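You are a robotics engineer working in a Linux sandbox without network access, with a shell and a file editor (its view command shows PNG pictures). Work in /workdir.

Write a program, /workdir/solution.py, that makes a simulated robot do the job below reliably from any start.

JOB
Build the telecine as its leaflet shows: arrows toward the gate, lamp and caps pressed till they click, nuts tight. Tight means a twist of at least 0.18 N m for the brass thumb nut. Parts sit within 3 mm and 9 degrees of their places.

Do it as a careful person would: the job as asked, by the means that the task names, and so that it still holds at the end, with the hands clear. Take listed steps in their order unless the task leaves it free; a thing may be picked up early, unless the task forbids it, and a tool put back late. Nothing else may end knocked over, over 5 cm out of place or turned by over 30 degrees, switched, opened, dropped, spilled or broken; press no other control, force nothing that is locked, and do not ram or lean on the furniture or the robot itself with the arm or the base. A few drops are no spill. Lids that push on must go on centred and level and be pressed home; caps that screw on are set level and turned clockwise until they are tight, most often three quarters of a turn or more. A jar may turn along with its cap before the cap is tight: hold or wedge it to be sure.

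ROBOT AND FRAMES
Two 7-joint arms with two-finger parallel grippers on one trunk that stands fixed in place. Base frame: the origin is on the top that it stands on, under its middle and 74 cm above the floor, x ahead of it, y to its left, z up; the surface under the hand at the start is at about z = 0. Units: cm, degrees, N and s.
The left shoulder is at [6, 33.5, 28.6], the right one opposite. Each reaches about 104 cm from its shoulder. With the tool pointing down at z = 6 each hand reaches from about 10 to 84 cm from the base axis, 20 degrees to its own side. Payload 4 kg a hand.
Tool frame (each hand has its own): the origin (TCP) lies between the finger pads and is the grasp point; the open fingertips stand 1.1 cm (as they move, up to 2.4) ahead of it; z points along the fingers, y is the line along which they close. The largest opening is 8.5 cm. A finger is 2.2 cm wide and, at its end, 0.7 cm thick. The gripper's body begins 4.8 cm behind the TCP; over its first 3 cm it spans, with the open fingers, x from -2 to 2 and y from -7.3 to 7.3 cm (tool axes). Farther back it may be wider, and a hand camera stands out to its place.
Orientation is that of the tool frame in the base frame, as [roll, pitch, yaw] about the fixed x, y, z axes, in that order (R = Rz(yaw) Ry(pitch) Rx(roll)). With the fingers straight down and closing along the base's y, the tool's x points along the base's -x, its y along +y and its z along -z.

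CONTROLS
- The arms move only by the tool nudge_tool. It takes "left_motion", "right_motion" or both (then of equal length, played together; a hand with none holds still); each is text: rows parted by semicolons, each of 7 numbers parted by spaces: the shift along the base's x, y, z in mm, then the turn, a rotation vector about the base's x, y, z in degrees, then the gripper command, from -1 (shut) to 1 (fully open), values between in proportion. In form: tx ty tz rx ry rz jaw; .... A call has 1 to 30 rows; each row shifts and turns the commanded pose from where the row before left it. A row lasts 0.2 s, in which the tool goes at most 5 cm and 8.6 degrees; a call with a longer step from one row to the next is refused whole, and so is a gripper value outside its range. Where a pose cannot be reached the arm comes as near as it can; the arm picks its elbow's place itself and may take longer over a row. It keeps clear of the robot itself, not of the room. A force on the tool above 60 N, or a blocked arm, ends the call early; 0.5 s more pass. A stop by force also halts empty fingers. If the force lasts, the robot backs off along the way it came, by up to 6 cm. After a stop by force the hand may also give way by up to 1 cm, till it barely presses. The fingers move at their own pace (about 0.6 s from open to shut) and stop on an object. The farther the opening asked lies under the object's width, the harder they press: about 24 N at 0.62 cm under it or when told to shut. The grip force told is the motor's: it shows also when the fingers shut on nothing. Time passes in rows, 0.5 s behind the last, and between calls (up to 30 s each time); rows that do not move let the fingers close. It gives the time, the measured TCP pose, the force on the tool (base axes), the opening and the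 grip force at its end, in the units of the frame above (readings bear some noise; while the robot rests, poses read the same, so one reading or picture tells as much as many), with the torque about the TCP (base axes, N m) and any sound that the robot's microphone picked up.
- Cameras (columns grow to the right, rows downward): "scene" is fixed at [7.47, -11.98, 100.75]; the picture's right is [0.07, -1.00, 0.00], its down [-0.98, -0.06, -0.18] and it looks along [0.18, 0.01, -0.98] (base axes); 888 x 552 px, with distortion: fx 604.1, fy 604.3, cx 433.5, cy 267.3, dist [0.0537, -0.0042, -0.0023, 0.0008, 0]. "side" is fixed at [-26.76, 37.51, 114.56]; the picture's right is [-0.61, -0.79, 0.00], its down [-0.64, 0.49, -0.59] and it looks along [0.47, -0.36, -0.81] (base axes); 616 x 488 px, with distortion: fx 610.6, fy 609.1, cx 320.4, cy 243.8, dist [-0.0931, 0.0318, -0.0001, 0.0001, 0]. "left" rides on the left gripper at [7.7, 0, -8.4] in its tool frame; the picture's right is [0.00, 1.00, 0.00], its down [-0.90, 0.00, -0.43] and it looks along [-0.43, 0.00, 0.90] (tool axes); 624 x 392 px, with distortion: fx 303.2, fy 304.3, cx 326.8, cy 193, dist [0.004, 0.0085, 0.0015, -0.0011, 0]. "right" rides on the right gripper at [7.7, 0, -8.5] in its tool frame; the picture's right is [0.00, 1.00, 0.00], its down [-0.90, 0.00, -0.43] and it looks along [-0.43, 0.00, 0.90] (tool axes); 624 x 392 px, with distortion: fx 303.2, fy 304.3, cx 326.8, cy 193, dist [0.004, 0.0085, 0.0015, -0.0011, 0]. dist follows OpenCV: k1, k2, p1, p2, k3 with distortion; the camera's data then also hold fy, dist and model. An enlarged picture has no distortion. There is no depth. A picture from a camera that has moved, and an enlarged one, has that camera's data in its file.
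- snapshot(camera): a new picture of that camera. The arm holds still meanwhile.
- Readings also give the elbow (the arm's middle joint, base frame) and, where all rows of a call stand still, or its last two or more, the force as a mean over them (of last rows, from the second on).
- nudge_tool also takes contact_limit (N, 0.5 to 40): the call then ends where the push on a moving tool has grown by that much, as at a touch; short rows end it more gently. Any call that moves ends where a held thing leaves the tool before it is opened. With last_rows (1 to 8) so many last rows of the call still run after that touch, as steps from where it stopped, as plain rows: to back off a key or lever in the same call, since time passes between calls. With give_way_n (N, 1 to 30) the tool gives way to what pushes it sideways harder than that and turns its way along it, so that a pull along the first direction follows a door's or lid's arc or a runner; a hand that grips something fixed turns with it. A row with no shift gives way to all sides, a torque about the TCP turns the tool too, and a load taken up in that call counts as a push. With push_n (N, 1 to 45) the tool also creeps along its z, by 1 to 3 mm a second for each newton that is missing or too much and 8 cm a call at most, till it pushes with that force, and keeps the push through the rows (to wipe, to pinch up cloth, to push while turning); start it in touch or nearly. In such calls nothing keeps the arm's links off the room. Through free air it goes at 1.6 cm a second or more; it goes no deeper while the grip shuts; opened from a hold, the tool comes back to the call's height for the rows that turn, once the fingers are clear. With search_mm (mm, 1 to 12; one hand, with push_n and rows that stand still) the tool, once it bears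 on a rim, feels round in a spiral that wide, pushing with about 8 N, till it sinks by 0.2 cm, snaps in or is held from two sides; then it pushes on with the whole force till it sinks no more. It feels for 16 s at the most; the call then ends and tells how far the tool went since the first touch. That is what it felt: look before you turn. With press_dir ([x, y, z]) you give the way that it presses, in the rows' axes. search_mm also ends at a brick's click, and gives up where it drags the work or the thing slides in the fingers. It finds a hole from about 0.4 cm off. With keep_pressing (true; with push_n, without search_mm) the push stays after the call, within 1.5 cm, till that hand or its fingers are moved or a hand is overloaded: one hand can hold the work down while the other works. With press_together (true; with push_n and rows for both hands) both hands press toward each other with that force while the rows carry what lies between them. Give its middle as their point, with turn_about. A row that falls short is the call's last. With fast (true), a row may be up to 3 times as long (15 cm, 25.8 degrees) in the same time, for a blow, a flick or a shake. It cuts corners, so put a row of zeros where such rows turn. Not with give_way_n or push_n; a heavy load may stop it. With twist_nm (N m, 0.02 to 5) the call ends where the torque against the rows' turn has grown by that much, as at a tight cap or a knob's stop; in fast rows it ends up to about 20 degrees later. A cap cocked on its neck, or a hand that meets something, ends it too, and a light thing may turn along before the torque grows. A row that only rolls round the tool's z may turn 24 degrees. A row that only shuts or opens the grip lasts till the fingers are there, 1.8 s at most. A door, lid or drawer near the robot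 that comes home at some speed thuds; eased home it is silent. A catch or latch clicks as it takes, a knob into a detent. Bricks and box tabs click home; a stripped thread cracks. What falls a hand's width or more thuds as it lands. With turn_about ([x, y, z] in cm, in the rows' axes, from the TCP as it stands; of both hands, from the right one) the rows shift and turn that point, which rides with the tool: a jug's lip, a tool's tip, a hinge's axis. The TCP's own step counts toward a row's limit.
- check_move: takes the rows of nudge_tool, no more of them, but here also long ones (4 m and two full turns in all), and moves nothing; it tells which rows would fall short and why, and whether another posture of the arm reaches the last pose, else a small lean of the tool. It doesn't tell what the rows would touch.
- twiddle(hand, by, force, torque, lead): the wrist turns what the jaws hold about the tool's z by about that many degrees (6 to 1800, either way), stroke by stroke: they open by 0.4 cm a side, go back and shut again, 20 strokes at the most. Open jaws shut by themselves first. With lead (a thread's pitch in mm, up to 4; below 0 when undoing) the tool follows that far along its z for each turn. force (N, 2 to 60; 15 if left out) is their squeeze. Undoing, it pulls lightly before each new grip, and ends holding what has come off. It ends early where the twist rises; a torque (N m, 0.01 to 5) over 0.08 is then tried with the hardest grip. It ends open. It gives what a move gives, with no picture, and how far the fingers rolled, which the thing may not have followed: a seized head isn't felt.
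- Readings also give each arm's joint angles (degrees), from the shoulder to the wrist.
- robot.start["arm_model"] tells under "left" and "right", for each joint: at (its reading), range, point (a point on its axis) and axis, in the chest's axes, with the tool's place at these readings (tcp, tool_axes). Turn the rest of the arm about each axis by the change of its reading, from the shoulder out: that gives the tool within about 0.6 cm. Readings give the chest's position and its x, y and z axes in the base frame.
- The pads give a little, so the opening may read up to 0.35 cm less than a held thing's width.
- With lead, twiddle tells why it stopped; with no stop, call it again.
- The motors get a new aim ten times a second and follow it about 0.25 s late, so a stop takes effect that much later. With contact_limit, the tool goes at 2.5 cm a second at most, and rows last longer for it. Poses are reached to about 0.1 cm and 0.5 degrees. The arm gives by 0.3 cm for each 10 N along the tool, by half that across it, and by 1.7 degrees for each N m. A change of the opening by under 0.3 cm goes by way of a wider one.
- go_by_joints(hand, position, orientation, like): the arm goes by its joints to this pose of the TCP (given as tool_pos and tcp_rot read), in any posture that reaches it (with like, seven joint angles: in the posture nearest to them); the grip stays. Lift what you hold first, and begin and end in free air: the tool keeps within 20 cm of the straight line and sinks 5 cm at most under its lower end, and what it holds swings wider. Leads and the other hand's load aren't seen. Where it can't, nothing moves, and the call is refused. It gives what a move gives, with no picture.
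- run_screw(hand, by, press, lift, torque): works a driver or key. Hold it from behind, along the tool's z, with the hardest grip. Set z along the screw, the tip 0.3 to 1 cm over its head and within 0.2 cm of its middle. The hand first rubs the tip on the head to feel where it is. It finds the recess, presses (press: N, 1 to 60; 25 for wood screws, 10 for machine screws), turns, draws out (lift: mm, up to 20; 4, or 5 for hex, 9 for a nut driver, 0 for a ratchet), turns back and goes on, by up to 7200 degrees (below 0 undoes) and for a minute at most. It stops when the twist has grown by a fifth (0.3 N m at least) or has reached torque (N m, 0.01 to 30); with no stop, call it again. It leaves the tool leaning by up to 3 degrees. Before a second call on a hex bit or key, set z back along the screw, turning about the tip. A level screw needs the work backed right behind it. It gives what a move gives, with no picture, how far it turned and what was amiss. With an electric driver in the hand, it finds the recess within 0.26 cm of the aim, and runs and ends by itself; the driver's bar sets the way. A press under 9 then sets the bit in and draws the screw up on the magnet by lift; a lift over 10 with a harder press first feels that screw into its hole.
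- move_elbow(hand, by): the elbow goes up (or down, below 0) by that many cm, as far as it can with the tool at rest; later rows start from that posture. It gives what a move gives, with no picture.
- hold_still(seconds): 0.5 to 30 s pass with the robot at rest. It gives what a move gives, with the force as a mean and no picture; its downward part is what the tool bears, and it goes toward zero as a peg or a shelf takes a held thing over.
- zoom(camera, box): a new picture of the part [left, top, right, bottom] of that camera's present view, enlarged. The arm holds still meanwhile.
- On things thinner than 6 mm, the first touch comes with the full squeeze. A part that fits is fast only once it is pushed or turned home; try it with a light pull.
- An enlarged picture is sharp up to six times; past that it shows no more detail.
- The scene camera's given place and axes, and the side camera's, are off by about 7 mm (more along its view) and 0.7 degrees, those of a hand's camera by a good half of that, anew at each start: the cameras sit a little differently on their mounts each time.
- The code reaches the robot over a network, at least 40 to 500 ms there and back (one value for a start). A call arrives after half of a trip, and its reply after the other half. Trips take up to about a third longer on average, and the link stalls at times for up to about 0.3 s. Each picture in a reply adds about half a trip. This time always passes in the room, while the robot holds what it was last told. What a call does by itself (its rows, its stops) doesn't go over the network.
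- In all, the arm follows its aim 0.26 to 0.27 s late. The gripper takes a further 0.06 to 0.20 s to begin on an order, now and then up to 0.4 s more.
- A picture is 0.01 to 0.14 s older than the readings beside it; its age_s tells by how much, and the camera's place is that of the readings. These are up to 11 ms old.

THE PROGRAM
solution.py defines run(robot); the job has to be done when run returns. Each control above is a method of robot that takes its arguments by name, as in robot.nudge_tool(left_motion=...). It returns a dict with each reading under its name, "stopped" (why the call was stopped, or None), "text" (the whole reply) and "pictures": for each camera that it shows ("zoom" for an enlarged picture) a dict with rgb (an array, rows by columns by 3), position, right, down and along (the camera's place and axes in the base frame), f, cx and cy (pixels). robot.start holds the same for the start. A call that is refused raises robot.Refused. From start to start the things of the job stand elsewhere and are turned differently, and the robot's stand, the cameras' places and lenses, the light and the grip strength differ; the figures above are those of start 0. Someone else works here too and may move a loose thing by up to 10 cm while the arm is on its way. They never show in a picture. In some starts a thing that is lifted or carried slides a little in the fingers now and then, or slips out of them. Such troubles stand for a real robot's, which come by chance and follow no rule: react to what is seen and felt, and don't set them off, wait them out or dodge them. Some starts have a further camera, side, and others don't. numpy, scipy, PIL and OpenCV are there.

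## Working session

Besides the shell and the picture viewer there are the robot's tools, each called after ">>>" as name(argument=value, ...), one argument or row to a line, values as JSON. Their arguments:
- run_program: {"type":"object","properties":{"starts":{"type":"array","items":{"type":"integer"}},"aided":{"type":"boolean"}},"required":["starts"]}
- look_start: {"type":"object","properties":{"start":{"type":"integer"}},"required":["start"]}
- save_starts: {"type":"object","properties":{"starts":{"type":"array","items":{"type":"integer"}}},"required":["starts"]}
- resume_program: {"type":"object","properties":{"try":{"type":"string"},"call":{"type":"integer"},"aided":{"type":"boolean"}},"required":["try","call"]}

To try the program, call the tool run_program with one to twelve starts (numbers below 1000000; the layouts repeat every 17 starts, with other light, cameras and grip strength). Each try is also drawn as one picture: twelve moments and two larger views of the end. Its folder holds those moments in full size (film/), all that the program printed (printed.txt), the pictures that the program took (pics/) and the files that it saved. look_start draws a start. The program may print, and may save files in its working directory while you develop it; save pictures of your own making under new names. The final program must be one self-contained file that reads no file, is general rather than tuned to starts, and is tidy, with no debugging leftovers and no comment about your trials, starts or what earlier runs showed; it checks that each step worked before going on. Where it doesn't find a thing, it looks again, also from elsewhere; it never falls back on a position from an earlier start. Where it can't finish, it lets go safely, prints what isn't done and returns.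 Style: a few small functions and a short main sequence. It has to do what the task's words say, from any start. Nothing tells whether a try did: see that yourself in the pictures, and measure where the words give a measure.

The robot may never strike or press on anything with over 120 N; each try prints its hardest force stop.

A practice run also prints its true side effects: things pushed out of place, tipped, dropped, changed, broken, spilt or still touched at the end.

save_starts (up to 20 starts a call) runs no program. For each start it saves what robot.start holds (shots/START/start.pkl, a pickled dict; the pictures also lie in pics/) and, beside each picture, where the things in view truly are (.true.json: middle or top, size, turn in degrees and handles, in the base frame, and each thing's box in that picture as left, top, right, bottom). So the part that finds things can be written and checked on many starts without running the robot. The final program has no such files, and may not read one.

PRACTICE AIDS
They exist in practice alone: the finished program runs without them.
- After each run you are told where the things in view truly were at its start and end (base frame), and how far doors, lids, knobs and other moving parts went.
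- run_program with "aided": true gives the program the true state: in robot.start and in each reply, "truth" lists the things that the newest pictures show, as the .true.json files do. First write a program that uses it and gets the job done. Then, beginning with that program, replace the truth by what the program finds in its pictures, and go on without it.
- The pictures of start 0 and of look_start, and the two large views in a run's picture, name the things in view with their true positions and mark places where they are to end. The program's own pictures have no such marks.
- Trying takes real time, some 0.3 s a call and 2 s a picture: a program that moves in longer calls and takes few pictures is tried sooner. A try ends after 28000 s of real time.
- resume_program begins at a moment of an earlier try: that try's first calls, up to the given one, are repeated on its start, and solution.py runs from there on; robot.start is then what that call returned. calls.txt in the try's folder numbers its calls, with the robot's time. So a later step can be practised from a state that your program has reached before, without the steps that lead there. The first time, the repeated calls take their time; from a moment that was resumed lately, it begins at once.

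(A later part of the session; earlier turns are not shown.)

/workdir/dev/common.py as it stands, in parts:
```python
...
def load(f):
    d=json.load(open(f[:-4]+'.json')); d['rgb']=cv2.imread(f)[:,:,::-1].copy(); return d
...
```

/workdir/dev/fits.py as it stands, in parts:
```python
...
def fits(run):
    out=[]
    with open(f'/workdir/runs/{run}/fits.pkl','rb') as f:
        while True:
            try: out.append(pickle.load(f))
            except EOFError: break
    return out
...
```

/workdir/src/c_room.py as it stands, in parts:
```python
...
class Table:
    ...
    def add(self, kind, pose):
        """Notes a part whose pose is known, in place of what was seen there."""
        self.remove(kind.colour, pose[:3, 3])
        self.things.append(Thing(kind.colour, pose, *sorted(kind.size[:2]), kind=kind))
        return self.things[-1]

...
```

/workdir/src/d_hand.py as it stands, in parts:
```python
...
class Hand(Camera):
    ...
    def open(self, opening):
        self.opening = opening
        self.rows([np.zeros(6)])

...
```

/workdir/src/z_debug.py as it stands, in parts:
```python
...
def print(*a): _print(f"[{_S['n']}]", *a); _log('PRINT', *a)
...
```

>>> run_program(
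  starts=[102,103,104,105,106,107,108,109,110,112,114,118],
  aided=true,
)

```text
start 102: the program ran to its end; ended at 1337 s after 533 calls; force stops 0; side effects: none; picture: runs/016_start102/film.png
truly, at the start (base frame, cm): telecine base middle [31.5, -13.0, 4.1], turned -90.0 degrees; white guide roller middle [30.8, 21.0, 1.2], turned -135.0 degrees; orange cleaning roller middle [45.6, -26.5, 1.2], turned -94.0 degrees; steel sprocket middle [46.9, 2.3, 1.2], turned -160.0 degrees; white guide roller middle [17.2, -1.5, 1.2], turned 52.0 degrees; orange cleaning roller middle [17.0, -33.9, 1.2], turned 113.0 degrees; steel sprocket middle [24.9, 8.4, 1.2], turned -80.0 degrees; red film gate middle [31.0, 8.7, 2.0], turned 158.0 degrees; green lens block middle [49.0, -19.1, 1.6], turned 53.0 degrees; black roller cap middle [20.2, -14.8, 0.8], turned 121.0 degrees; brass thumb nut middle [40.7, 5.9, 0.7], turned -91.0 degrees; black roller cap middle [17.9, -26.8, 0.8], turned 2.0 degrees; brass thumb nut middle [49.5, 7.9, 0.7], turned -132.0 degrees; blue lamp block middle [38.2, -40.8, 1.6], turned 63.0 degrees; telecine leaflet middle [63.7, -13.0, 13.3], turned -87.0 degrees; white trackball ring middle [33.0, 29.5, 0.9], turned 90.0 degrees
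truly, at the end (base frame, cm): telecine base middle [31.5, -13.0, 4.1], turned -90.0 degrees; white guide roller middle [26.1, -24.2, 5.7], turned 180.0 degrees; orange cleaning roller middle [35.7, -3.3, 5.7], turned -58.0 degrees; steel sprocket middle [29.7, -19.3, 5.7], turned 180.0 degrees; white guide roller middle [26.1, -1.8, 5.7], turned 36.0 degrees; orange cleaning roller middle [35.7, -22.8, 5.7], turned 73.0 degrees; steel sprocket middle [29.7, -6.7, 5.7], turned -91.0 degrees; red film gate middle [31.5, -13.0, 6.2], turned 90.0 degrees; green lens block middle [27.1, -13.0, 5.8], turned -90.0 degrees; black roller cap middle [35.7, -3.3, 7.8], turned 150.0 degrees; brass thumb nut middle [29.7, -6.7, 7.6], turned -112.0 degrees; black roller cap middle [35.7, -22.7, 7.9], turned 31.0 degrees; brass thumb nut middle [29.7, -19.3, 7.6], turned -175.0 degrees; blue lamp block middle [35.9, -13.0, 5.8], turned -90.0 degrees; grading console case middle [31.5, 51.0, 2.3], turned -90.0 degrees
[533] The telecine is built.
[533] END t 1337.2 wall 1480 cpu 49

start 103: the program ran to its end; ended at 2417 s after 1334 calls; force stops 0; side effects: none; picture: runs/016_start103/film.png
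truly, at the start (base frame, cm): telecine base middle [30.5, -9.0, 4.1], turned -4.0 degrees; white guide roller middle [2.2, 13.3, 1.2], turned 91.0 degrees; orange cleaning roller middle [38.8, -30.5, 1.2], turned 118.0 degrees; steel sprocket middle [41.4, 24.0, 1.2], turned -121.0 degrees; white guide roller middle [51.7, 28.0, 1.2], turned -140.0 degrees; orange cleaning roller middle [28.1, 10.8, 1.2], turned -50.0 degrees; steel sprocket middle [23.7, 3.7, 1.2], turned 162.0 degrees; red film gate middle [41.4, 17.0, 2.0], turned -68.0 degrees; green lens block middle [42.8, -23.7, 1.6], turned 167.0 degrees; black roller cap middle [22.0, -37.2, 0.8], turned -83.0 degrees; brass thumb nut middle [17.8, 4.5, 0.7], turned 137.0 degrees; black roller cap middle [2.6, -12.7, 0.8], turned -147.0 degrees; brass thumb nut middle [37.4, 4.7, 0.7], turned -132.0 degrees; blue lamp block middle [30.4, -23.2, 1.6], turned 138.0 degrees; telecine leaflet middle [62.4, 2.0, 13.3], turned -96.0 degrees
truly, at the end (base frame, cm): telecine base middle [30.5, -9.0, 4.1], turned -4.0 degrees; white guide roller middle [2.2, 13.3, 1.2], turned 91.0 degrees; orange cleaning roller middle [40.4, -5.4, 5.7], turned 146.0 degrees; steel sprocket middle [36.7, -11.2, 5.7], turned -92.0 degrees; white guide roller middle [51.7, 28.0, 1.2], turned -140.0 degrees; orange cleaning roller middle [21.0, -4.1, 5.7], turned -24.0 degrees; steel sprocket middle [24.1, -10.3, 5.7], turned 86.0 degrees; red film gate middle [30.4, -9.0, 6.2], turned -4.0 degrees; green lens block middle [30.2, -13.4, 5.8], turned -4.0 degrees; black roller cap middle [39.5, -6.6, 7.7], turned -86.0 degrees; brass thumb nut middle [36.6, -11.2, 7.6], turned 126.0 degrees; black roller cap middle [21.1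, -4.1, 7.8], turned -116.0 degrees; brass thumb nut middle [24.1, -10.4, 7.6], turned 138.0 degrees; blue lamp block middle [30.8, -4.6, 5.8], turned -4.0 degrees; tripod pan bar middle [23.1, -71.1, 37.6], turned to 0.0 degrees (shut -30.0, open 30.0); tripod pan base middle [25.0, -75.0, 32.0], turned to 0.0 degrees (shut -90.0, open 90.0)
truly, parts that move: tripod pan bar turns from -30 (shut) to 30 (open) degrees: 0 at the start, 0 to 0 on the way, 0 at the end; tripod pan base turns from -90 (shut) to 90 (open) degrees: 0 at the start, 0 to 0 on the way, 0 at the end
[76] INJECT steel sprocket [39.  6. 15.]
[77] Setback: the steel sprocket has slipped out.
[376] INJECT red film gate [42. 15. 15.]
[377] Setback: the red film gate has slipped out.
[609] INJECT black roller cap [40. -6. 15.]
[610] Setback: the black roller cap has slipped out.
[784] Setback: no hand can take the black roller cap.
[910] Setback: no hand can take the black roller cap.
[926] Setback: no hand can take the black roller cap.
[1050] Setback: no hand can take the black roller cap.
[1066] Setback: no hand can take the black roller cap.
[1192] Setback: no hand can take the black roller cap.
[1208] Setback: no hand can take the black roller cap.
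[1317] Setback: no hand can take the black roller cap.
[1333] Setback: no hand can take the black roller cap.
[1334] Not fitted: black roller cap, white guide roller, white guide roller.
[1334] END t 2416.8 wall 2944 cpu 393

start 104: the program ran to its end; ended at 1563 s after 824 calls; force stops 0; side effects: none; picture: runs/016_start104/film.png
truly, at the start (base frame, cm): telecine base middle [31.0, -17.5, 4.1], turned -90.0 degrees; white guide roller middle [34.2, 21.9, 1.2], turned -76.0 degrees; orange cleaning roller middle [18.7, -39.3, 1.2], turned 176.0 degrees; steel sprocket middle [37.6, 0.3, 1.2], turned 116.0 degrees; white guide roller middle [31.7, 6.4, 1.2], turned -77.0 degrees; orange cleaning roller middle [37.3, -41.3, 1.2], turned -170.0 degrees; steel sprocket middle [15.4, 0.8, 1.2], turned -123.0 degrees; red film gate middle [29.3, 15.4, 2.0], turned -41.0 degrees; green lens block middle [42.7, -39.7, 1.6], turned -107.0 degrees; black roller cap middle [16.4, -24.3, 0.8], turned -38.0 degrees; brass thumb nut middle [13.3, -8.8, 0.7], turned -111.0 degrees; black roller cap middle [17.4, -15.5, 0.8], turned 11.0 degrees; brass thumb nut middle [39.4, 11.8, 0.7], turned -66.0 degrees; blue lamp block middle [18.2, -30.4, 1.6], turned -87.0 degrees; telecine leaflet middle [61.0, -17.4, 13.3], turned -81.0 degrees; black trackball ring middle [42.0, 29.5, 0.9], turned 90.0 degrees
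truly, at the end (base frame, cm): telecine base middle [31.0, -17.6, 4.1], turned -90.0 degrees; white guide roller middle [25.6, -28.7, 5.7], turned -131.0 degrees; orange cleaning roller middle [35.2, -7.9, 5.7], turned -89.0 degrees; steel sprocket middle [29.1, -23.9, 5.7], turned 180.0 degrees; white guide roller middle [25.6, -6.3, 5.7], turned -79.0 degrees; orange cleaning roller middle [35.2, -27.3, 5.7], turned -140.0 degrees; steel sprocket middle [29.3, -11.3, 5.7], turned -1.0 degrees; red film gate middle [31.0, -17.6, 6.2], turned -90.0 degrees; green lens block middle [26.6, -17.5, 5.8], turned -90.0 degrees; black roller cap middle [35.3, -7.9, 7.8], turned -6.0 degrees; brass thumb nut middle [29.2, -11.2, 7.6], turned -87.0 degrees; black roller cap middle [35.2, -27.3, 7.8], turned 25.0 degrees; brass thumb nut middle [29.2, -23.8, 7.6], turned -119.0 degrees; blue lamp block middle [35.4, -17.6, 5.8], turned -90.0 degrees; tripod pan bar middle [23.1, -81.2, 37.6], turned to 0.0 degrees (shut -30.0, open 30.0); grading console case middle [31.5, 51.0, 2.3], turned -90.0 degrees
truly, parts that move: tripod pan bar turns from -30 (shut) to 30 (open) degrees: 0 at the start, 0 to 0 on the way, 0 at the end
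[34] INJECT steel sprocket [ 26. -10.  15.]
[35] Setback: the steel sprocket has slipped out.
[137] INJECT steel sprocket [ 30. -17.  15.]
[138] Setback: the steel sprocket has slipped out.
[241] INJECT brass thumb nut [ 18. -11.  15.]
[242] Setback: the brass thumb nut has slipped out.
[268] Setback: the brass thumb nut has slipped out.
[291] Setback: the right hand cannot set the brass thumb nut down as it holds it.
[314] INJECT brass thumb nut [27.  2. 15.]
[315] Setback: the brass thumb nut has slipped out.
[824] The telecine is built.
[824] END t 1563.2 wall 1888 cpu 137

start 105: the program ran to its end; ended at 1691 s after 853 calls; force stops 0; side effects: tripod tilt was changed; picture: runs/016_start105/film.png
truly, at the start (base frame, cm): telecine base middle [36.1, -16.6, 4.1], turned 89.0 degrees; white guide roller middle [24.6, 19.6, 1.2], turned -130.0 degrees; orange cleaning roller middle [24.5, -43.8, 1.2], turned 43.0 degrees; steel sprocket middle [20.4, 6.4, 1.2], turned 15.0 degrees; white guide roller middle [14.3, 15.6, 1.2], turned -48.0 degrees; orange cleaning roller middle [17.5, -21.1, 1.2], turned -5.0 degrees; steel sprocket middle [19.0, 1.0, 1.2], turned -100.0 degrees; red film gate middle [48.2, -2.8, 2.0], turned 108.0 degrees; green lens block middle [18.8, -46.7, 1.6], turned -5.0 degrees; black roller cap middle [35.2, -33.2, 0.8], turned 8.0 degrees; brass thumb nut middle [11.9, -9.6, 0.7], turned 52.0 degrees; black roller cap middle [20.7, -29.0, 0.8], turned 45.0 degrees; brass thumb nut middle [48.2, 10.7, 0.7], turned -137.0 degrees; blue lamp block middle [5.9, -43.5, 1.6], turned -174.0 degrees; black trackball ring middle [42.0, 29.5, 0.9], turned 90.0 degrees; white trackball ring middle [33.0, 29.5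, 0.9], turned 90.0 degrees
truly, at the end (base frame, cm): telecine base middle [36.1, -16.6, 4.1], turned 89.0 degrees; white guide roller middle [41.8, -5.5, 5.7], turned -178.0 degrees; orange cleaning roller middle [31.7, -26.3, 5.7], turned 85.0 degrees; steel sprocket middle [38.1, -10.3, 5.7], turned -1.0 degrees; white guide roller middle [41.2, -27.9, 5.7], turned -96.0 degrees; orange cleaning roller middle [32.1, -6.9, 5.7], turned 9.0 degrees; steel sprocket middle [37.8, -22.9, 5.7], turned 178.0 degrees; red film gate middle [36.2, -16.6, 6.2], turned 89.0 degrees; green lens block middle [40.6, -16.8, 5.8], turned 89.0 degrees; black roller cap middle [32.1, -6.8, 7.8], turned 49.0 degrees; brass thumb nut middle [37.8, -23.0, 7.6], turned -30.0 degrees; black roller cap middle [31.7, -26.3, 7.9], turned 62.0 degrees; brass thumb nut middle [38.1, -10.4, 7.6], turned -173.0 degrees; blue lamp block middle [31.7, -16.5, 5.8], turned 89.0 degrees; tripod pan bar middle [22.0, -81.8, 36.9], turned to 9.2 degrees (shut -30.0, open 30.0); grading console case middle [31.5, 51.0, 2.3], turned -90.0 degrees
truly, parts that move: tripod pan bar turns from -30 (shut) to 30 (open) degrees: 0 at the start, 0 to 9.2 on the way, 9.2 at the end
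[64] INJECT steel sprocket [28. -1. 15.]
[65] Setback: the steel sprocket has slipped out.
[88] Setback: the steel sprocket has slipped out.
[143] INJECT brass thumb nut [ 36. -22.  15.]
[144] Setback: the brass thumb nut has slipped out.
[184] INJECT brass thumb nut [ 33. -17.  15.]
[185] Setback: the brass thumb nut has slipped out.
[246] INJECT brass thumb nut [ 37. -18.  15.]
[247] Setback: the brass thumb nut has slipped out.
[577] Setback: the right hand does not reach down there.
[853] The telecine is built.
[853] END t 1690.8 wall 2015 cpu 139

start 106: the program ran to its end; ended at 1686 s after 953 calls; force stops 0; side effects: none; picture: runs/016_start106/film.png
truly, at the start (base frame, cm): telecine base middle [31.7, -21.8, 4.1], turned -86.0 degrees; white guide roller middle [15.0, -29.5, 1.2], turned 28.0 degrees; orange cleaning roller middle [8.6, -48.3, 1.2], turned 26.0 degrees; steel sprocket middle [45.3, -41.3, 1.2], turned -4.0 degrees; white guide roller middle [42.7, -2.3, 1.2], turned 10.0 degrees; orange cleaning roller middle [47.9, -54.2, 1.2], turned 82.0 degrees; steel sprocket middle [10.2, -0.8, 1.2], turned 90.0 degrees; red film gate middle [17.6, 3.2, 2.0], turned 127.0 degrees; green lens block middle [17.4, -37.8, 1.6], turned 117.0 degrees; black roller cap middle [48.1, -23.3, 0.8], turned -80.0 degrees; brass thumb nut middle [31.2, 2.2, 0.7], turned -35.0 degrees; black roller cap middle [12.2, -23.5, 0.8], turned -137.0 degrees; brass thumb nut middle [50.9, 6.0, 0.7], turned -167.0 degrees; blue lamp block middle [22.0, -49.1, 1.6], turned -6.0 degrees; telecine leaflet middle [63.1, -23.4, 13.3], turned -89.0 degrees; black trackball ring middle [42.0, 19.5, 0.9], turned 90.0 degrees
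truly, at the end (base frame, cm): telecine base middle [31.7, -21.8, 4.1], turned -86.0 degrees; white guide roller middle [27.1, -33.3, 5.7], turned 36.0 degrees; orange cleaning roller middle [35.2, -11.8, 5.7], turned 137.0 degrees; steel sprocket middle [30.4, -28.2, 5.7], turned -91.0 degrees; white guide roller middle [25.5, -11.0, 5.7], turned 20.0 degrees; orange cleaning roller middle [36.6, -31.1, 5.7], turned 113.0 degrees; steel sprocket middle [29.5, -15.6, 5.7], turned 94.0 degrees; red film gate middle [31.7, -21.7, 6.2], turned 95.0 degrees; green lens block middle [27.4, -22.1, 5.8], turned -86.0 degrees; black roller cap middle [35.2, -11.8, 7.8], turned -77.0 degrees; brass thumb nut middle [30.4, -28.2, 7.6], turned -84.0 degrees; black roller cap middle [36.6, -31.1, 7.8], turned -128.0 degrees; brass thumb nut middle [29.5, -15.6, 7.6], turned 163.0 degrees; blue lamp block middle [36.1, -21.5, 5.8], turned -86.0 degrees; grading console case middle [31.5, 41.0, 2.3], turned -90.0 degrees
[34] INJECT steel sprocket [ 24. -11.  15.]
[35] Setback: the steel sprocket has slipped out.
[108] Setback: the steel sprocket has slipped out.
[156] Setback: the steel sprocket does not go home.
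[181] INJECT steel sprocket [ 27. -13.  15.]
[182] Setback: the steel sprocket has slipped out.
[291] INJECT steel sprocket [ 44. -38.  15.]
[292] Setback: the steel sprocket has slipped out.
[585] Setback: the blue lamp block has slipped out.
[953] The telecine is built.
[953] END t 1686.0 wall 1995 cpu 120

start 107: the program ran to its end; ended at 1465 s after 773 calls; force stops 0; side effects: none; picture: runs/016_start107/film.png
truly, at the start (base frame, cm): telecine base middle [37.3, -38.8, 4.1], turned 178.0 degrees; white guide roller middle [14.4, -27.8, 1.2], turned 25.0 degrees; orange cleaning roller middle [8.5, -42.6, 1.2], turned -168.0 degrees; steel sprocket middle [22.8, -20.0, 1.2], turned -157.0 degrees; white guide roller middle [28.7, -24.8, 1.2], turned 42.0 degrees; orange cleaning roller middle [9.3, -56.0, 1.2], turned 142.0 degrees; steel sprocket middle [12.4, -21.4, 1.2], turned -83.0 degrees; red film gate middle [40.9, 0.1, 2.0], turned -41.0 degrees; green lens block middle [29.5, -59.9, 1.6], turned -79.0 degrees; black roller cap middle [24.4, -65.3, 0.8], turned 160.0 degrees; brass thumb nut middle [42.7, -24.2, 0.7], turned 10.0 degrees; black roller cap middle [14.0, -41.9, 0.8], turned 68.0 degrees; brass thumb nut middle [48.7, -24.5, 0.7], turned -36.0 degrees; blue lamp block middle [47.3, -54.4, 1.6], turned 110.0 degrees; tripod pan bar middle [23.1, -101.1, 37.6], turned to 0.0 degrees (shut -30.0, open 30.0); black trackball ring middle [42.0, 9.5, 0.9], turned 90.0 degrees
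truly, at the end (base frame, cm): telecine base middle [37.3, -38.8, 4.1], turned 178.0 degrees; white guide roller middle [48.6, -33.8, 5.7], turned 42.0 degrees; orange cleaning roller middle [46.8, -43.2, 5.7], turned -165.0 degrees; steel sprocket middle [43.6, -37.1, 5.7], turned 88.0 degrees; white guide roller middle [26.3, -33.0, 5.7], turned -4.0 degrees; orange cleaning roller middle [27.4, -42.6, 5.7], turned -131.0 degrees; steel sprocket middle [31.0, -36.8, 5.7], turned 179.0 degrees; red film gate middle [37.3, -38.8, 6.2], turned -2.0 degrees; green lens block middle [37.4, -34.4, 5.8], turned 178.0 degrees; black roller cap middle [27.4, -42.7, 7.8], turned -155.0 degrees; brass thumb nut middle [31.0, -36.8, 7.6], turned -25.0 degrees; black roller cap middle [46.8, -43.3, 7.8], turned 40.0 degrees; brass thumb nut middle [43.6, -37.2, 7.6], turned -4.0 degrees; blue lamp block middle [37.1, -43.2, 5.8], turned 178.0 degrees; trackball middle [38.5, 52.0, 2.5], turned -90.0 degrees; trackball middle [31.5, 52.0, 2.5], turned -90.0 degrees
truly, parts that move: tripod pan bar turns from -30 (shut) to 30 (open) degrees: 0 at the start, 0 to 0 on the way, 0 at the end
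[64] INJECT steel sprocket [ 15. -17.  15.]
[65] Setback: the steel sprocket has slipped out.
[157] INJECT brass thumb nut [ 49. -22.  15.]
[158] Setback: the brass thumb nut has slipped out.
[495] INJECT orange cleaning roller [  6. -58.  15.]
[496] Setback: the orange cleaning roller has slipped out.
[650] INJECT white guide roller [ 38. -30.  15.]
[651] Setback: the white guide roller has slipped out.
[773] The telecine is built.
[773] END t 1464.8 wall 1724 cpu 129

start 108: the program ran to its end; ended at 1645 s after 878 calls; force stops 0; side effects: none; picture: runs/016_start108/film.png
truly, at the start (base frame, cm): telecine base middle [20.2, 1.9, 4.1], turned -92.0 degrees; white guide roller middle [34.0, -3.2, 1.2], turned -174.0 degrees; orange cleaning roller middle [8.4, -23.0, 1.2], turned 56.0 degrees; steel sprocket middle [29.5, 26.5, 1.2], turned -81.0 degrees; white guide roller middle [33.8, 8.6, 1.2], turned -108.0 degrees; orange cleaning roller middle [15.7, -35.0, 1.2], turned 32.0 degrees; steel sprocket middle [25.9, -16.3, 1.2], turned 124.0 degrees; red film gate middle [22.4, 20.2, 2.0], turned -117.0 degrees; green lens block middle [16.0, -18.4, 1.6], turned 18.0 degrees; black roller cap middle [24.2, -22.3, 0.8], turned -4.0 degrees; brass thumb nut middle [5.5, 12.3, 0.7], turned 158.0 degrees; black roller cap middle [27.5, -28.4, 0.8], turned 122.0 degrees; brass thumb nut middle [34.6, 14.3, 0.7], turned 168.0 degrees; blue lamp block middle [38.2, -15.3, 1.6], turned 157.0 degrees; telecine leaflet middle [55.7, 8.3, 13.3], turned -90.0 degrees; black trackball ring middle [32.0, 39.5, 0.9], turned 90.0 degrees
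truly, at the end (base frame, cm): telecine base middle [20.2, 1.9, 4.1], turned -92.0 degrees; white guide roller middle [14.3, -9.1, 5.7], turned -131.0 degrees; orange cleaning roller middle [23.9, -7.9, 5.7], turned 39.0 degrees; steel sprocket middle [18.6, 8.3, 5.7], turned -93.0 degrees; white guide roller middle [15.2, 13.3, 5.7], turned -92.0 degrees; orange cleaning roller middle [24.8, 11.4, 5.7], turned 134.0 degrees; steel sprocket middle [18.1, -4.3, 5.7], turned 178.0 degrees; red film gate middle [20.2, 1.9, 6.2], turned -92.0 degrees; green lens block middle [15.7, 2.1, 5.8], turned -93.0 degrees; black roller cap middle [24.8, 11.4, 7.8], turned 26.0 degrees; brass thumb nut middle [18.6, 8.3, 7.6], turned -25.0 degrees; black roller cap middle [23.9, -8.0, 7.8], turned 153.0 degrees; brass thumb nut middle [18.1, -4.3, 7.6], turned 112.0 degrees; blue lamp block middle [24.6, 1.7, 5.8], turned -92.0 degrees; tripod pan bar middle [13.1, -71.2, 37.6], turned to 0.0 degrees (shut -30.0, open 30.0); grading console leaflet middle [52.8, 61.0, 13.3], turned -90.0 degrees
truly, parts that move: tripod pan bar turns from -30 (shut) to 30 (open) degrees: 0 at the start, 0 to 0 on the way, 0 at the end
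[116] INJECT brass thumb nut [11. 10. 15.]
[117] Setback: the brass thumb nut has slipped out.
[143] Setback: the left arm found no way.
[159] Setback: the brass thumb nut has slipped out.
[186] INJECT brass thumb nut [14. 10. 15.]
[187] Setback: the brass thumb nut has slipped out.
[227] INJECT brass thumb nut [16.  9. 15.]
[228] Setback: the brass thumb nut has slipped out.
[359] Setback: the brass thumb nut has slipped out.
[451] Setback: no hand can take the red film gate.
[457] Setback: no hand can take the red film gate.
[463] Setback: no hand can take the red film gate.
[469] Setback: no hand can take the red film gate.
[475] Setback: no hand can take the red film gate.
[481] Setback: no hand can take the red film gate.
[487] Setback: no hand can take the red film gate.
[493] Setback: no hand can take the red film gate.
[688] Setback: the orange cleaning roller has slipped out.
[878] The telecine is built.
[878] END t 1645.1 wall 1936 cpu 143

start 109: the program ran to its end; ended at 3389 s after 1571 calls; force stops 0; side effects: fs lamp on the floor; picture: runs/016_start109/film.png
truly, at the start (base frame, cm): telecine base middle [24.4, -15.3, 4.1], turned -13.0 degrees; white guide roller middle [19.2, 3.5, 1.2], turned -131.0 degrees; orange cleaning roller middle [19.3, -31.0, 1.2], turned 105.0 degrees; steel sprocket middle [7.9, 13.5, 1.2], turned 4.0 degrees; white guide roller middle [16.4, 8.7, 1.2], turned 117.0 degrees; orange cleaning roller middle [45.9, -23.0, 1.2], turned 30.0 degrees; steel sprocket middle [21.8, 21.4, 1.2], turned 114.0 degrees; red film gate middle [33.9, 2.2, 2.0], turned 160.0 degrees; green lens block middle [29.5, -29.7, 1.6], turned -37.0 degrees; black roller cap middle [24.6, 5.4, 0.8], turned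 -81.0 degrees; brass thumb nut middle [43.5, 16.0, 0.7], turned 9.0 degrees; black roller cap middle [47.4, -6.7, 0.8], turned -74.0 degrees; brass thumb nut middle [33.1, 12.2, 0.7], turned 120.0 degrees; blue lamp block middle [40.3, -34.9, 1.6], turned -79.0 degrees; telecine leaflet middle [61.1, -11.5, 13.3], turned -89.0 degrees; black trackball ring middle [42.0, 39.5, 0.9], turned 90.0 degrees
truly, at the end (base frame, cm): telecine base middle [24.4, -15.3, 4.1], turned -13.0 degrees; white guide roller middle [19.2, 3.5, 1.2], turned -131.0 degrees; orange cleaning roller middle [19.3, -31.0, 1.2], turned 105.0 degrees; steel sprocket middle [30.2, -18.4, 5.7], turned -103.0 degrees; white guide roller middle [16.4, 8.7, 1.2], turned 117.0 degrees; orange cleaning roller middle [45.9, -23.0, 1.2], turned 30.0 degrees; steel sprocket middle [17.9, -15.7, 5.7], turned -102.0 degrees; red film gate middle [24.4, -15.4, 6.2], turned 167.0 degrees; green lens block middle [23.4, -19.7, 5.8], turned -13.0 degrees; black roller cap middle [24.6, 5.4, 0.8], turned -81.0 degrees; brass thumb nut middle [30.2, -18.5, 7.6], turned -51.0 degrees; black roller cap middle [47.4, -6.7, 0.8], turned -74.0 degrees; brass thumb nut middle [17.9, -15.7, 7.6], turned 75.0 degrees; blue lamp block middle [-40.7, -127.3, -72.8], turned 40.0 degrees; tripod pan bar middle [23.1, -71.1, 37.6], turned to 0.0 degrees (shut -30.0, open 30.0); white trackball ring middle [33.0, 39.5, 0.9], turned 90.0 degrees
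truly, parts that move: tripod pan bar turns from -30 (shut) to 30 (open) degrees: 0 at the start, 0 to 0 on the way, 0 at the end; tripod pan base turns from -90 (shut) to 90 (open) degrees: 0 at the start, 0 to 0 on the way, 0 at the end
[34] INJECT steel sprocket [23. 22. 15.]
[35] Setback: the steel sprocket has slipped out.
[358] INJECT blue lamp block [ 33. -23.  15.]
[359] Setback: the blue lamp block has slipped out.
[562] Setback: no blue lamp block is to be seen.
[688] Setback: no blue lamp block is to be seen.
[814] Setback: no blue lamp block is to be seen.
[940] Setback: no blue lamp block is to be seen.
[1066] Setback: no blue lamp block is to be seen.
[1192] Setback: no blue lamp block is to be seen.
[1318] Setback: no blue lamp block is to be seen.
[1444] Setback: no blue lamp block is to be seen.
[1570] Setback: no blue lamp block is to be seen.
[1571] Not fitted: blue lamp block, orange cleaning roller, orange cleaning roller, black roller cap, black roller cap, white guide roller, white guide roller.
[1571] END t 3389.3 wall 4164 cpu 804

start 110: the program ran to its end; ended at 1658 s after 761 calls; force stops 0; side effects: none; picture: runs/016_start110/film.png
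truly, at the start (base frame, cm): telecine base middle [15.9, -3.8, 4.1], turned -90.0 degrees; white guide roller middle [34.5, 11.4, 1.2], turned 136.0 degrees; orange cleaning roller middle [27.9, -20.0, 1.2], turned 78.0 degrees; steel sprocket middle [28.9, 32.2, 1.2], turned -52.0 degrees; white guide roller middle [35.7, 1.2, 1.2], turned -119.0 degrees; orange cleaning roller middle [25.0, -34.0, 1.2], turned -86.0 degrees; steel sprocket middle [17.7, 19.7, 1.2], turned 164.0 degrees; red film gate middle [33.7, 21.0, 2.0], turned -166.0 degrees; green lens block middle [45.4, -28.2, 1.6], turned -116.0 degrees; black roller cap middle [34.7, -4.9, 0.8], turned -122.0 degrees; brass thumb nut middle [29.0, -8.7, 0.7], turned -174.0 degrees; black roller cap middle [43.0, -0.1, 0.8], turned -135.0 degrees; brass thumb nut middle [49.0, 17.9, 0.7], turned 130.0 degrees; blue lamp block middle [38.0, -13.3, 1.6], turned -108.0 degrees; black trackball ring middle [42.0, 39.5, 0.9], turned 90.0 degrees; telecine leaflet middle [63.0, -15.4, 13.3], turned -96.0 degrees
truly, at the end (base frame, cm): telecine base middle [15.9, -3.8, 4.1], turned -90.0 degrees; white guide roller middle [10.5, -15.0, 5.7], turned 76.0 degrees; orange cleaning roller middle [20.1, -13.5, 5.7], turned 63.0 degrees; steel sprocket middle [14.1, -10.1, 5.7], turned -90.0 degrees; white guide roller middle [10.5, 7.4, 5.7], turned -119.0 degrees; orange cleaning roller middle [20.1, 5.9, 5.7], turned -111.0 degrees; steel sprocket middle [14.1, 2.5, 5.7], turned -90.0 degrees; red film gate middle [15.9, -3.7, 6.2], turned 90.0 degrees; green lens block middle [11.5, -3.8, 5.8], turned -90.0 degrees; black roller cap middle [20.1, -13.5, 7.8], turned -138.0 degrees; brass thumb nut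 middle [14.1, -10.1, 7.6], turned 148.0 degrees; black roller cap middle [20.1, 5.9, 7.8], turned -165.0 degrees; brass thumb nut middle [14.1, 2.5, 7.6], turned 115.0 degrees; blue lamp block middle [20.3, -3.8, 5.8], turned -90.0 degrees; tripod pan bar middle [23.1, -71.1, 37.6], turned to 0.0 degrees (shut -30.0, open 30.0); tripod pan base middle [25.0, -75.0, 32.0], turned to 0.0 degrees (shut -90.0, open 90.0)
truly, parts that move: tripod pan bar turns from -30 (shut) to 30 (open) degrees: 0 at the start, 0 to 0 on the way, 0 at the end; tripod pan base turns from -90 (shut) to 90 (open) degrees: 0 at the start, 0 to 0 on the way, 0 at the end
[45] INJECT steel sprocket [14.  6. 15.]
[46] Setback: the steel sprocket has slipped out.
[117] INJECT steel sprocket [27.  7. 15.]
[118] Setback: the steel sprocket has slipped out.
[215] INJECT brass thumb nut [47. 17. 15.]
[216] Setback: the brass thumb nut has slipped out.
[263] INJECT brass thumb nut [15.  3. 15.]
[264] Setback: the brass thumb nut has slipped out.
[761] The telecine is built.
[761] END t 1657.8 wall 1873 cpu 129

start 112: the program ran to its end; ended at 502 s after 287 calls; force stops 0; side effects: none; picture: runs/016_start112/film.png
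truly, at the start (base frame, cm): telecine base middle [29.8, -13.0, 4.1], turned 92.0 degrees; white guide roller middle [46.4, -12.2, 1.2], turned -5.0 degrees; orange cleaning roller middle [44.1, -25.4, 1.2], turned 160.0 degrees; steel sprocket middle [9.1, -2.3, 1.2], turned 6.0 degrees; white guide roller middle [19.1, 10.4, 1.2], turned 97.0 degrees; orange cleaning roller middle [35.4, -45.1, 1.2], turned -140.0 degrees; steel sprocket middle [39.7, 6.0, 1.2], turned 111.0 degrees; red film gate middle [48.3, 6.1, 2.0], turned 2.0 degrees; green lens block middle [46.3, -30.7, 1.6], turned -179.0 degrees; black roller cap middle [38.3, -32.8, 0.8], turned -57.0 degrees; brass thumb nut middle [25.2, 8.1, 0.7], turned 168.0 degrees; brass thumb nut middle [9.5, -13.0, 0.7], turned 19.0 degrees; blue lamp block middle [33.3, -38.2, 1.6], turned -7.0 degrees; telecine leaflet middle [64.1, -11.9, 13.3], turned -87.0 degrees; black trackball ring middle [42.0, 29.5, 0.9], turned 90.0 degrees
truly, at the end (base frame, cm): telecine base middle [29.8, -13.0, 4.1], turned 92.0 degrees; white guide roller middle [46.4, -12.2, 1.2], turned -5.0 degrees; orange cleaning roller middle [44.1, -25.4, 1.2], turned 160.0 degrees; steel sprocket middle [7.3, -1.8, 1.2], turned 131.0 degrees; white guide roller middle [19.1, 10.4, 1.2], turned 97.0 degrees; orange cleaning roller middle [35.4, -45.1, 1.2], turned -140.0 degrees; steel sprocket middle [31.8, -19.3, 5.7], turned 93.0 degrees; red film gate middle [48.3, 6.1, 2.0], turned 2.0 degrees; green lens block middle [46.3, -30.7, 1.6], turned -179.0 degrees; black roller cap middle [38.3, -32.8, 0.8], turned -57.0 degrees; brass thumb nut middle [25.2, 8.1, 0.7], turned 168.0 degrees; black roller cap middle [7.2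, -43.8, 0.8], turned -167.0 degrees; brass thumb nut middle [9.5, -13.0, 0.7], turned 19.0 degrees; blue lamp block middle [33.3, -38.2, 1.6], turned -7.0 degrees; tripod pan bar middle [26.2, -80.8, 37.5], turned to 0.5 degrees (shut -30.0, open 30.0); tripod pan base middle [25.0, -85.0, 32.0], turned to -41.5 degrees (shut -90.0, open 90.0)
truly, parts that move: tripod pan bar turns from -30 (shut) to 30 (open) degrees: 0 at the start, -0.6 to 0.5 on the way, 0.5 at the end; tripod pan base turns from -90 (shut) to 90 (open) degrees: 0 at the start, -44.7 to 0 on the way, -41.5 at the end
[75] INJECT steel sprocket [13. -4. 15.]
[76] Setback: the steel sprocket has slipped out.
[228] Setback: no hand can take the steel sprocket.
[234] Setback: no hand can take the steel sprocket.
[240] Setback: no hand can take the steel sprocket.
[246] Setback: no hand can take the steel sprocket.
[252] Setback: no hand can take the steel sprocket.
[258] Setback: no hand can take the steel sprocket.
[264] Setback: no hand can take the steel sprocket.
[275] Setback: no hand can take the steel sprocket.
[286] Setback: no hand can take the steel sprocket.
[287] Not fitted: steel sprocket, brass thumb nut, brass thumb nut, red film gate, green lens block, blue lamp block, orange cleaning roller, orange cleaning roller, black roller cap, black roller cap, white guide roller, white guide roller.
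[287] END t 502.1 wall 728 cpu 165

start 114: the program ran to its end; ended at 1515 s after 820 calls; force stops 0; side effects: none; picture: runs/016_start114/film.png
truly, at the start (base frame, cm): telecine base middle [19.3, -55.5, 4.1], turned -21.0 degrees; white guide roller middle [38.2, -36.3, 1.2], turned 88.0 degrees; orange cleaning roller middle [21.8, -86.2, 1.2], turned -138.0 degrees; steel sprocket middle [29.9, -29.2, 1.2], turned -33.0 degrees; white guide roller middle [21.3, -33.5, 1.2], turned 11.0 degrees; orange cleaning roller middle [43.0, -82.7, 1.2], turned -12.0 degrees; steel sprocket middle [41.3, -43.5, 1.2], turned -118.0 degrees; red film gate middle [31.4, -38.6, 2.0], turned 105.0 degrees; green lens block middle [42.1, -54.1, 1.6], turned -176.0 degrees; black roller cap middle [36.9, -82.8, 0.8], turned -113.0 degrees; brass thumb nut middle [27.2, -34.6, 0.7], turned 10.0 degrees; black roller cap middle [44.8, -72.7, 0.8], turned -139.0 degrees; brass thumb nut middle [38.8, -28.0, 0.7], turned 121.0 degrees; blue lamp block middle [29.3, -89.8, 1.6], turned 109.0 degrees; grading console leaflet middle [62.9, 1.0, 13.3], turned -90.0 degrees; grading console case middle [31.5, 1.0, 2.3], turned -90.0 degrees
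truly, at the end (base frame, cm): telecine base middle [19.3, -55.5, 4.1], turned -21.0 degrees; white guide roller middle [27.9, -64.5, 5.7], turned 40.0 degrees; orange cleaning roller middle [29.9, -55.0, 5.7], turned -124.0 degrees; steel sprocket middle [12.7, -54.9, 5.7], turned -111.0 degrees; white guide roller middle [6.9, -56.6, 5.7], turned -78.0 degrees; orange cleaning roller middle [11.7, -48.2, 5.7], turned -114.0 degrees; steel sprocket middle [24.6, -59.4, 5.7], turned 160.0 degrees; red film gate middle [19.2, -55.5, 6.2], turned 160.0 degrees; green lens block middle [17.8, -59.6, 5.8], turned -20.0 degrees; black roller cap middle [29.8, -55.0, 7.8], turned -93.0 degrees; brass thumb nut middle [12.7, -55.0, 7.6], turned -74.0 degrees; black roller cap middle [11.7, -48.2, 7.8], turned 56.0 degrees; brass thumb nut middle [24.5, -59.4, 7.6], turned 49.0 degrees; blue lamp block middle [20.8, -51.4, 5.8], turned -21.0 degrees
[102] Setback: the steel sprocket has slipped out.
[224] INJECT brass thumb nut [ 28. -46.  15.]
[225] Setback: the brass thumb nut has slipped out.
[434] INJECT orange cleaning roller [ 39. -84.  15.]
[435] Setback: the orange cleaning roller has slipped out.
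[482] INJECT orange cleaning roller [ 11. -51.  15.]
[483] Setback: the orange cleaning roller has slipped out.
[578] Setback: the orange cleaning roller has slipped out.
[603] INJECT orange cleaning roller [ 28. -64.  15.]
[604] Setback: the orange cleaning roller has slipped out.
[820] The telecine is built.
[820] END t 1514.7 wall 1750 cpu 95

start 118: the program ran to its end; ended at 2465 s after 1295 calls; force stops 0; side effects: none; picture: runs/016_start118/film.png
truly, at the start (base frame, cm): telecine base middle [31.5, -3.0, 4.1], turned -90.0 degrees; white guide roller middle [44.9, 11.0, 1.2], turned 48.0 degrees; orange cleaning roller middle [44.5, -17.5, 1.2], turned 46.0 degrees; steel sprocket middle [11.5, -2.2, 1.2], turned -77.0 degrees; white guide roller middle [17.1, 17.1, 1.2], turned -11.0 degrees; orange cleaning roller middle [18.8, -14.9, 1.2], turned -178.0 degrees; steel sprocket middle [18.0, -5.1, 1.2], turned -124.0 degrees; red film gate middle [47.0, -8.8, 2.0], turned 15.0 degrees; green lens block middle [39.7, -29.3, 1.6], turned -165.0 degrees; black roller cap middle [31.5, -30.1, 0.8], turned -80.0 degrees; brass thumb nut middle [42.6, 26.2, 0.7], turned 34.0 degrees; black roller cap middle [39.3, -23.9, 0.8], turned 154.0 degrees; brass thumb nut middle [26.3, 14.2, 0.7], turned 69.0 degrees; blue lamp block middle [20.7, -20.7, 1.6], turned 142.0 degrees; telecine leaflet middle [63.4, -8.8, 13.3], turned -96.0 degrees; black trackball ring middle [42.0, 39.5, 0.9], turned 90.0 degrees
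truly, at the end (base frame, cm): telecine base middle [31.5, -3.0, 4.1], turned -90.0 degrees; white guide roller middle [26.1, -14.2, 5.7], turned -77.0 degrees; orange cleaning roller middle [35.7, -12.7, 5.7], turned 60.0 degrees; steel sprocket middle [29.7, 3.3, 5.7], turned -91.0 degrees; white guide roller middle [26.1, 8.2, 5.7], turned -36.0 degrees; orange cleaning roller middle [35.7, 6.7, 5.7], turned -137.0 degrees; steel sprocket middle [29.7, -9.3, 5.7], turned -180.0 degrees; red film gate middle [31.5, -3.0, 6.2], turned 90.0 degrees; green lens block middle [27.1, -3.0, 5.8], turned -90.0 degrees; black roller cap middle [35.7, -12.7, 7.8], turned -47.0 degrees; brass thumb nut middle [29.7, 3.3, 7.6], turned 176.0 degrees; black roller cap middle [35.7, 6.7, 7.8], turned -174.0 degrees; brass thumb nut middle [29.7, -9.3, 7.6], turned 20.0 degrees; blue lamp block middle [35.9, -3.0, 5.8], turned -90.0 degrees; tripod pan bar middle [23.1, -71.1, 37.6], turned to 0.0 degrees (shut -30.0, open 30.0); white trackball ring middle [33.0, 39.5, 0.9], turned 90.0 degrees
truly, parts that move: tripod pan bar turns from -30 (shut) to 30 (open) degrees: 0 at the start, 0 to 0 on the way, 0 at the end
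[119] Setback: the brass thumb nut has slipped out.
[189] INJECT brass thumb nut [36. 18. 15.]
[190] Setback: the brass thumb nut has slipped out.
[215] INJECT brass thumb nut [38. 18. 15.]
[216] Setback: the brass thumb nut has slipped out.
[282] Setback: the brass thumb nut has slipped out.
[305] Setback: the fingers missed the brass thumb nut.
[366] Setback: the brass thumb nut has slipped out.
[389] Setback: the brass thumb nut has slipped out.
[415] Setback: the brass thumb nut has slipped out.
[439] Setback: the brass thumb nut has slipped out.
[659] INJECT red film gate [46. -7. 15.]
[660] Setback: the red film gate has slipped out.
[753] Setback: the red film gate has slipped out.
[793] INJECT red film gate [33.  3. 15.]
[794] Setback: the red film gate has slipped out.
[1039] Setback: the orange cleaning roller has slipped out.
[1295] The telecine is built.
[1295] END t 2464.5 wall 2960 cpu 262
```

```bash
cd /workdir && for s in 105 112; do echo == $s; python3 - $s <<'E'
import re,sys,numpy as np
for l in open(f'runs/016_start{sys.argv[1]}/log.txt'):
    m=re.search(r'\. r \S+ \[([-\d.]+), ([-\d.]+), ([-\d.]+)\]',l)
    if m and (float(m[2])<-47.5 or float(m[1])<13 and float(m[2])<-40) or 'CHECK' in l or 'swing' in l and 'stopped' in l: print(re.sub(' +',' ',l.strip())[:250])
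E
done; grep -h -A12 '"tripod' shots/*/pics/*.true.json | head -0; python3 - <<'E'
import pickle
seen=set()
with open('/workdir/runs/016_start112/fits.pkl','rb') as f:
    try:
        while 1:
            for t in pickle.load(f)['truth'] or []:
                if 'tripod' in t['name'] and t['name'] not in seen: seen.add(t['name']); print(t)
    except EOFError: pass
import json,glob
for f in glob.glob(f'/workdir/shots/*/pics/*.true.json'):
    for t in json.load(open(f))['things']:
        if 'tripod' in t['name'] and t['name'] not in seen: seen.add(t['name']); print(f,t)
E
```

```text
== 105
[571 1298] . r swing/swing [8.04, -44.87, 14.97] [179.9, 20.2, -30.2] F [0.5, -0.7, 0.2] w 5.01 0.1 q[-56. 5. 2. 142. 12. 51. 18.]
[573 1300] . r close_look/open [8.06, -44.88, 14.99] [179.9, 20.1, -30.2] F [-0.1, -0.2, 0.4] w 5.01 0.1
[576 1307] . r swing/swing [12.51, -43.0, 14.96] [179.7, 50.0, 4.6] F [0.3, 0.2, -0.2] w 5.01 0.1 q[-15. 31. 0. 131. 16. 67. 6.]
[577 1307] CHECK right hand would fall short: row 5, 6 (row 5: the arm would meet the robot's body; short by 2.1 cm and 0.0 degrees; no clear posture reaches the last pose from here; it does with the tool turned by [10.0, 1.0, -11.0] degrees about th
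[579 1310] . r swing/swing [8.33, -44.91, 15.04] [-179.9, 20.2, -30.1] F [0.1, 0.2, -0.4] w 5.01 0.1 q[-54. 5. 3. 142. 11. 52. 19.]
[581 1312] . r close_look/open [8.33, -44.9, 15.03] [-179.9, 20.2, -30.0] F [-0.2, 0.1, 0.7] w 5.01 0.0
[584 1318] . r swing/swing [6.39, -47.66, 14.99] [-180.0, 30.1, -84.1] F [0.0, -0.7, 0.0] w 5.01 0.1 q[-84. 19. 3. 129. 1. 62. 3.]
[586 1320] . r pick_up/open [6.4, -47.66, 14.99] [180.0, 30.0, -83.9] F [0.4, -0.5, 0.1] w 4.55 0.1
[589 1326] . r pick_up/move [5.9, -44.25, 3.89] [-180.0, 30.2, -83.5] F [-0.6, 0.4, 0.8] w 4.51 0.1
[590 1328] . r pick_up/open [5.89, -44.29, 3.9] [-180.0, 30.1, -83.5] F [-0.7, -0.9, 0.4] w 3.41 32.1
[591 1329] . r pick_up/move [6.39, -47.59, 15.16] [-180.0, 30.0, -83.5] F [-0.7, -0.6, 0.0] w 3.41 32.1
== 112
[85 129] . r swing/swing [10.24, -44.84, 14.99] [-179.9, 20.2, -15.1] F [0.3, 0.2, -0.5] w 8.47 0.0 q[-44. 5. 2. 142. 13. 51. 21.]
[87 131] . r close_look/open [10.25, -44.85, 14.99] [-179.9, 20.2, -15.1] F [0.4, -0.9, 0.3] w 4.97 0.0
[90 138] . r swing/swing [7.87, -45.52, 22.97] [-161.4, 0.2, 14.9] F [0.3, -0.7, 0.5] w 4.97 0.0 q[-73. -4. 6. 130. 2. 73. 92.]
[91 143] . r swing/swing [5.5, -46.13, 14.99] [-179.9, -19.8, 45.0] F [0.2, 0.4, 0.2] w 4.97 0.1 q[-105. 6. 7. 140. -10. 52. 165.]
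[93 144] . r close_look/open [5.5, -46.13, 15.0] [-179.9, -19.8, 45.0] F [0.7, 0.2, -0.3] w 4.97 0.0
[95 154] . r swing/swing [5.49, -46.1, 14.97] [-179.8, 19.9, -134.7] F [0.0, 1.1, 0.8] w 4.97 0.1 q[-105. 6. 7. 140. -11. 52. -14.]
[97 155] . r close_look/open [5.49, -46.1, 14.97] [-179.8, 19.9, -134.7] F [-0.2, -1.3, -0.1] w 4.97 0.1
{'name': 'tripod pan bar', 'centre': [23.1, -81.1, 37.6], 'handles': [[12.2, -58.3, 32.8]], 'moves': 'turns', 'axis': [-0.98, -0.17, 0.0], 'pivot': [25.0, -85.0, 36.5], 'now': 0.0, 'shut_open': [-30.0, 30.0]}
/workdir/shots/21/pics/000_side.true.json {'name': 'tripod pan base', 'centre': [25.0, -95.0, 32.0], 'moves': 'turns', 'axis': [0.0, 0.0, 1.0], 'pivot': [25.0, -95.0, 29.0], 'now': 0.0, 'shut_open': [-90.0, 90.0]}
```

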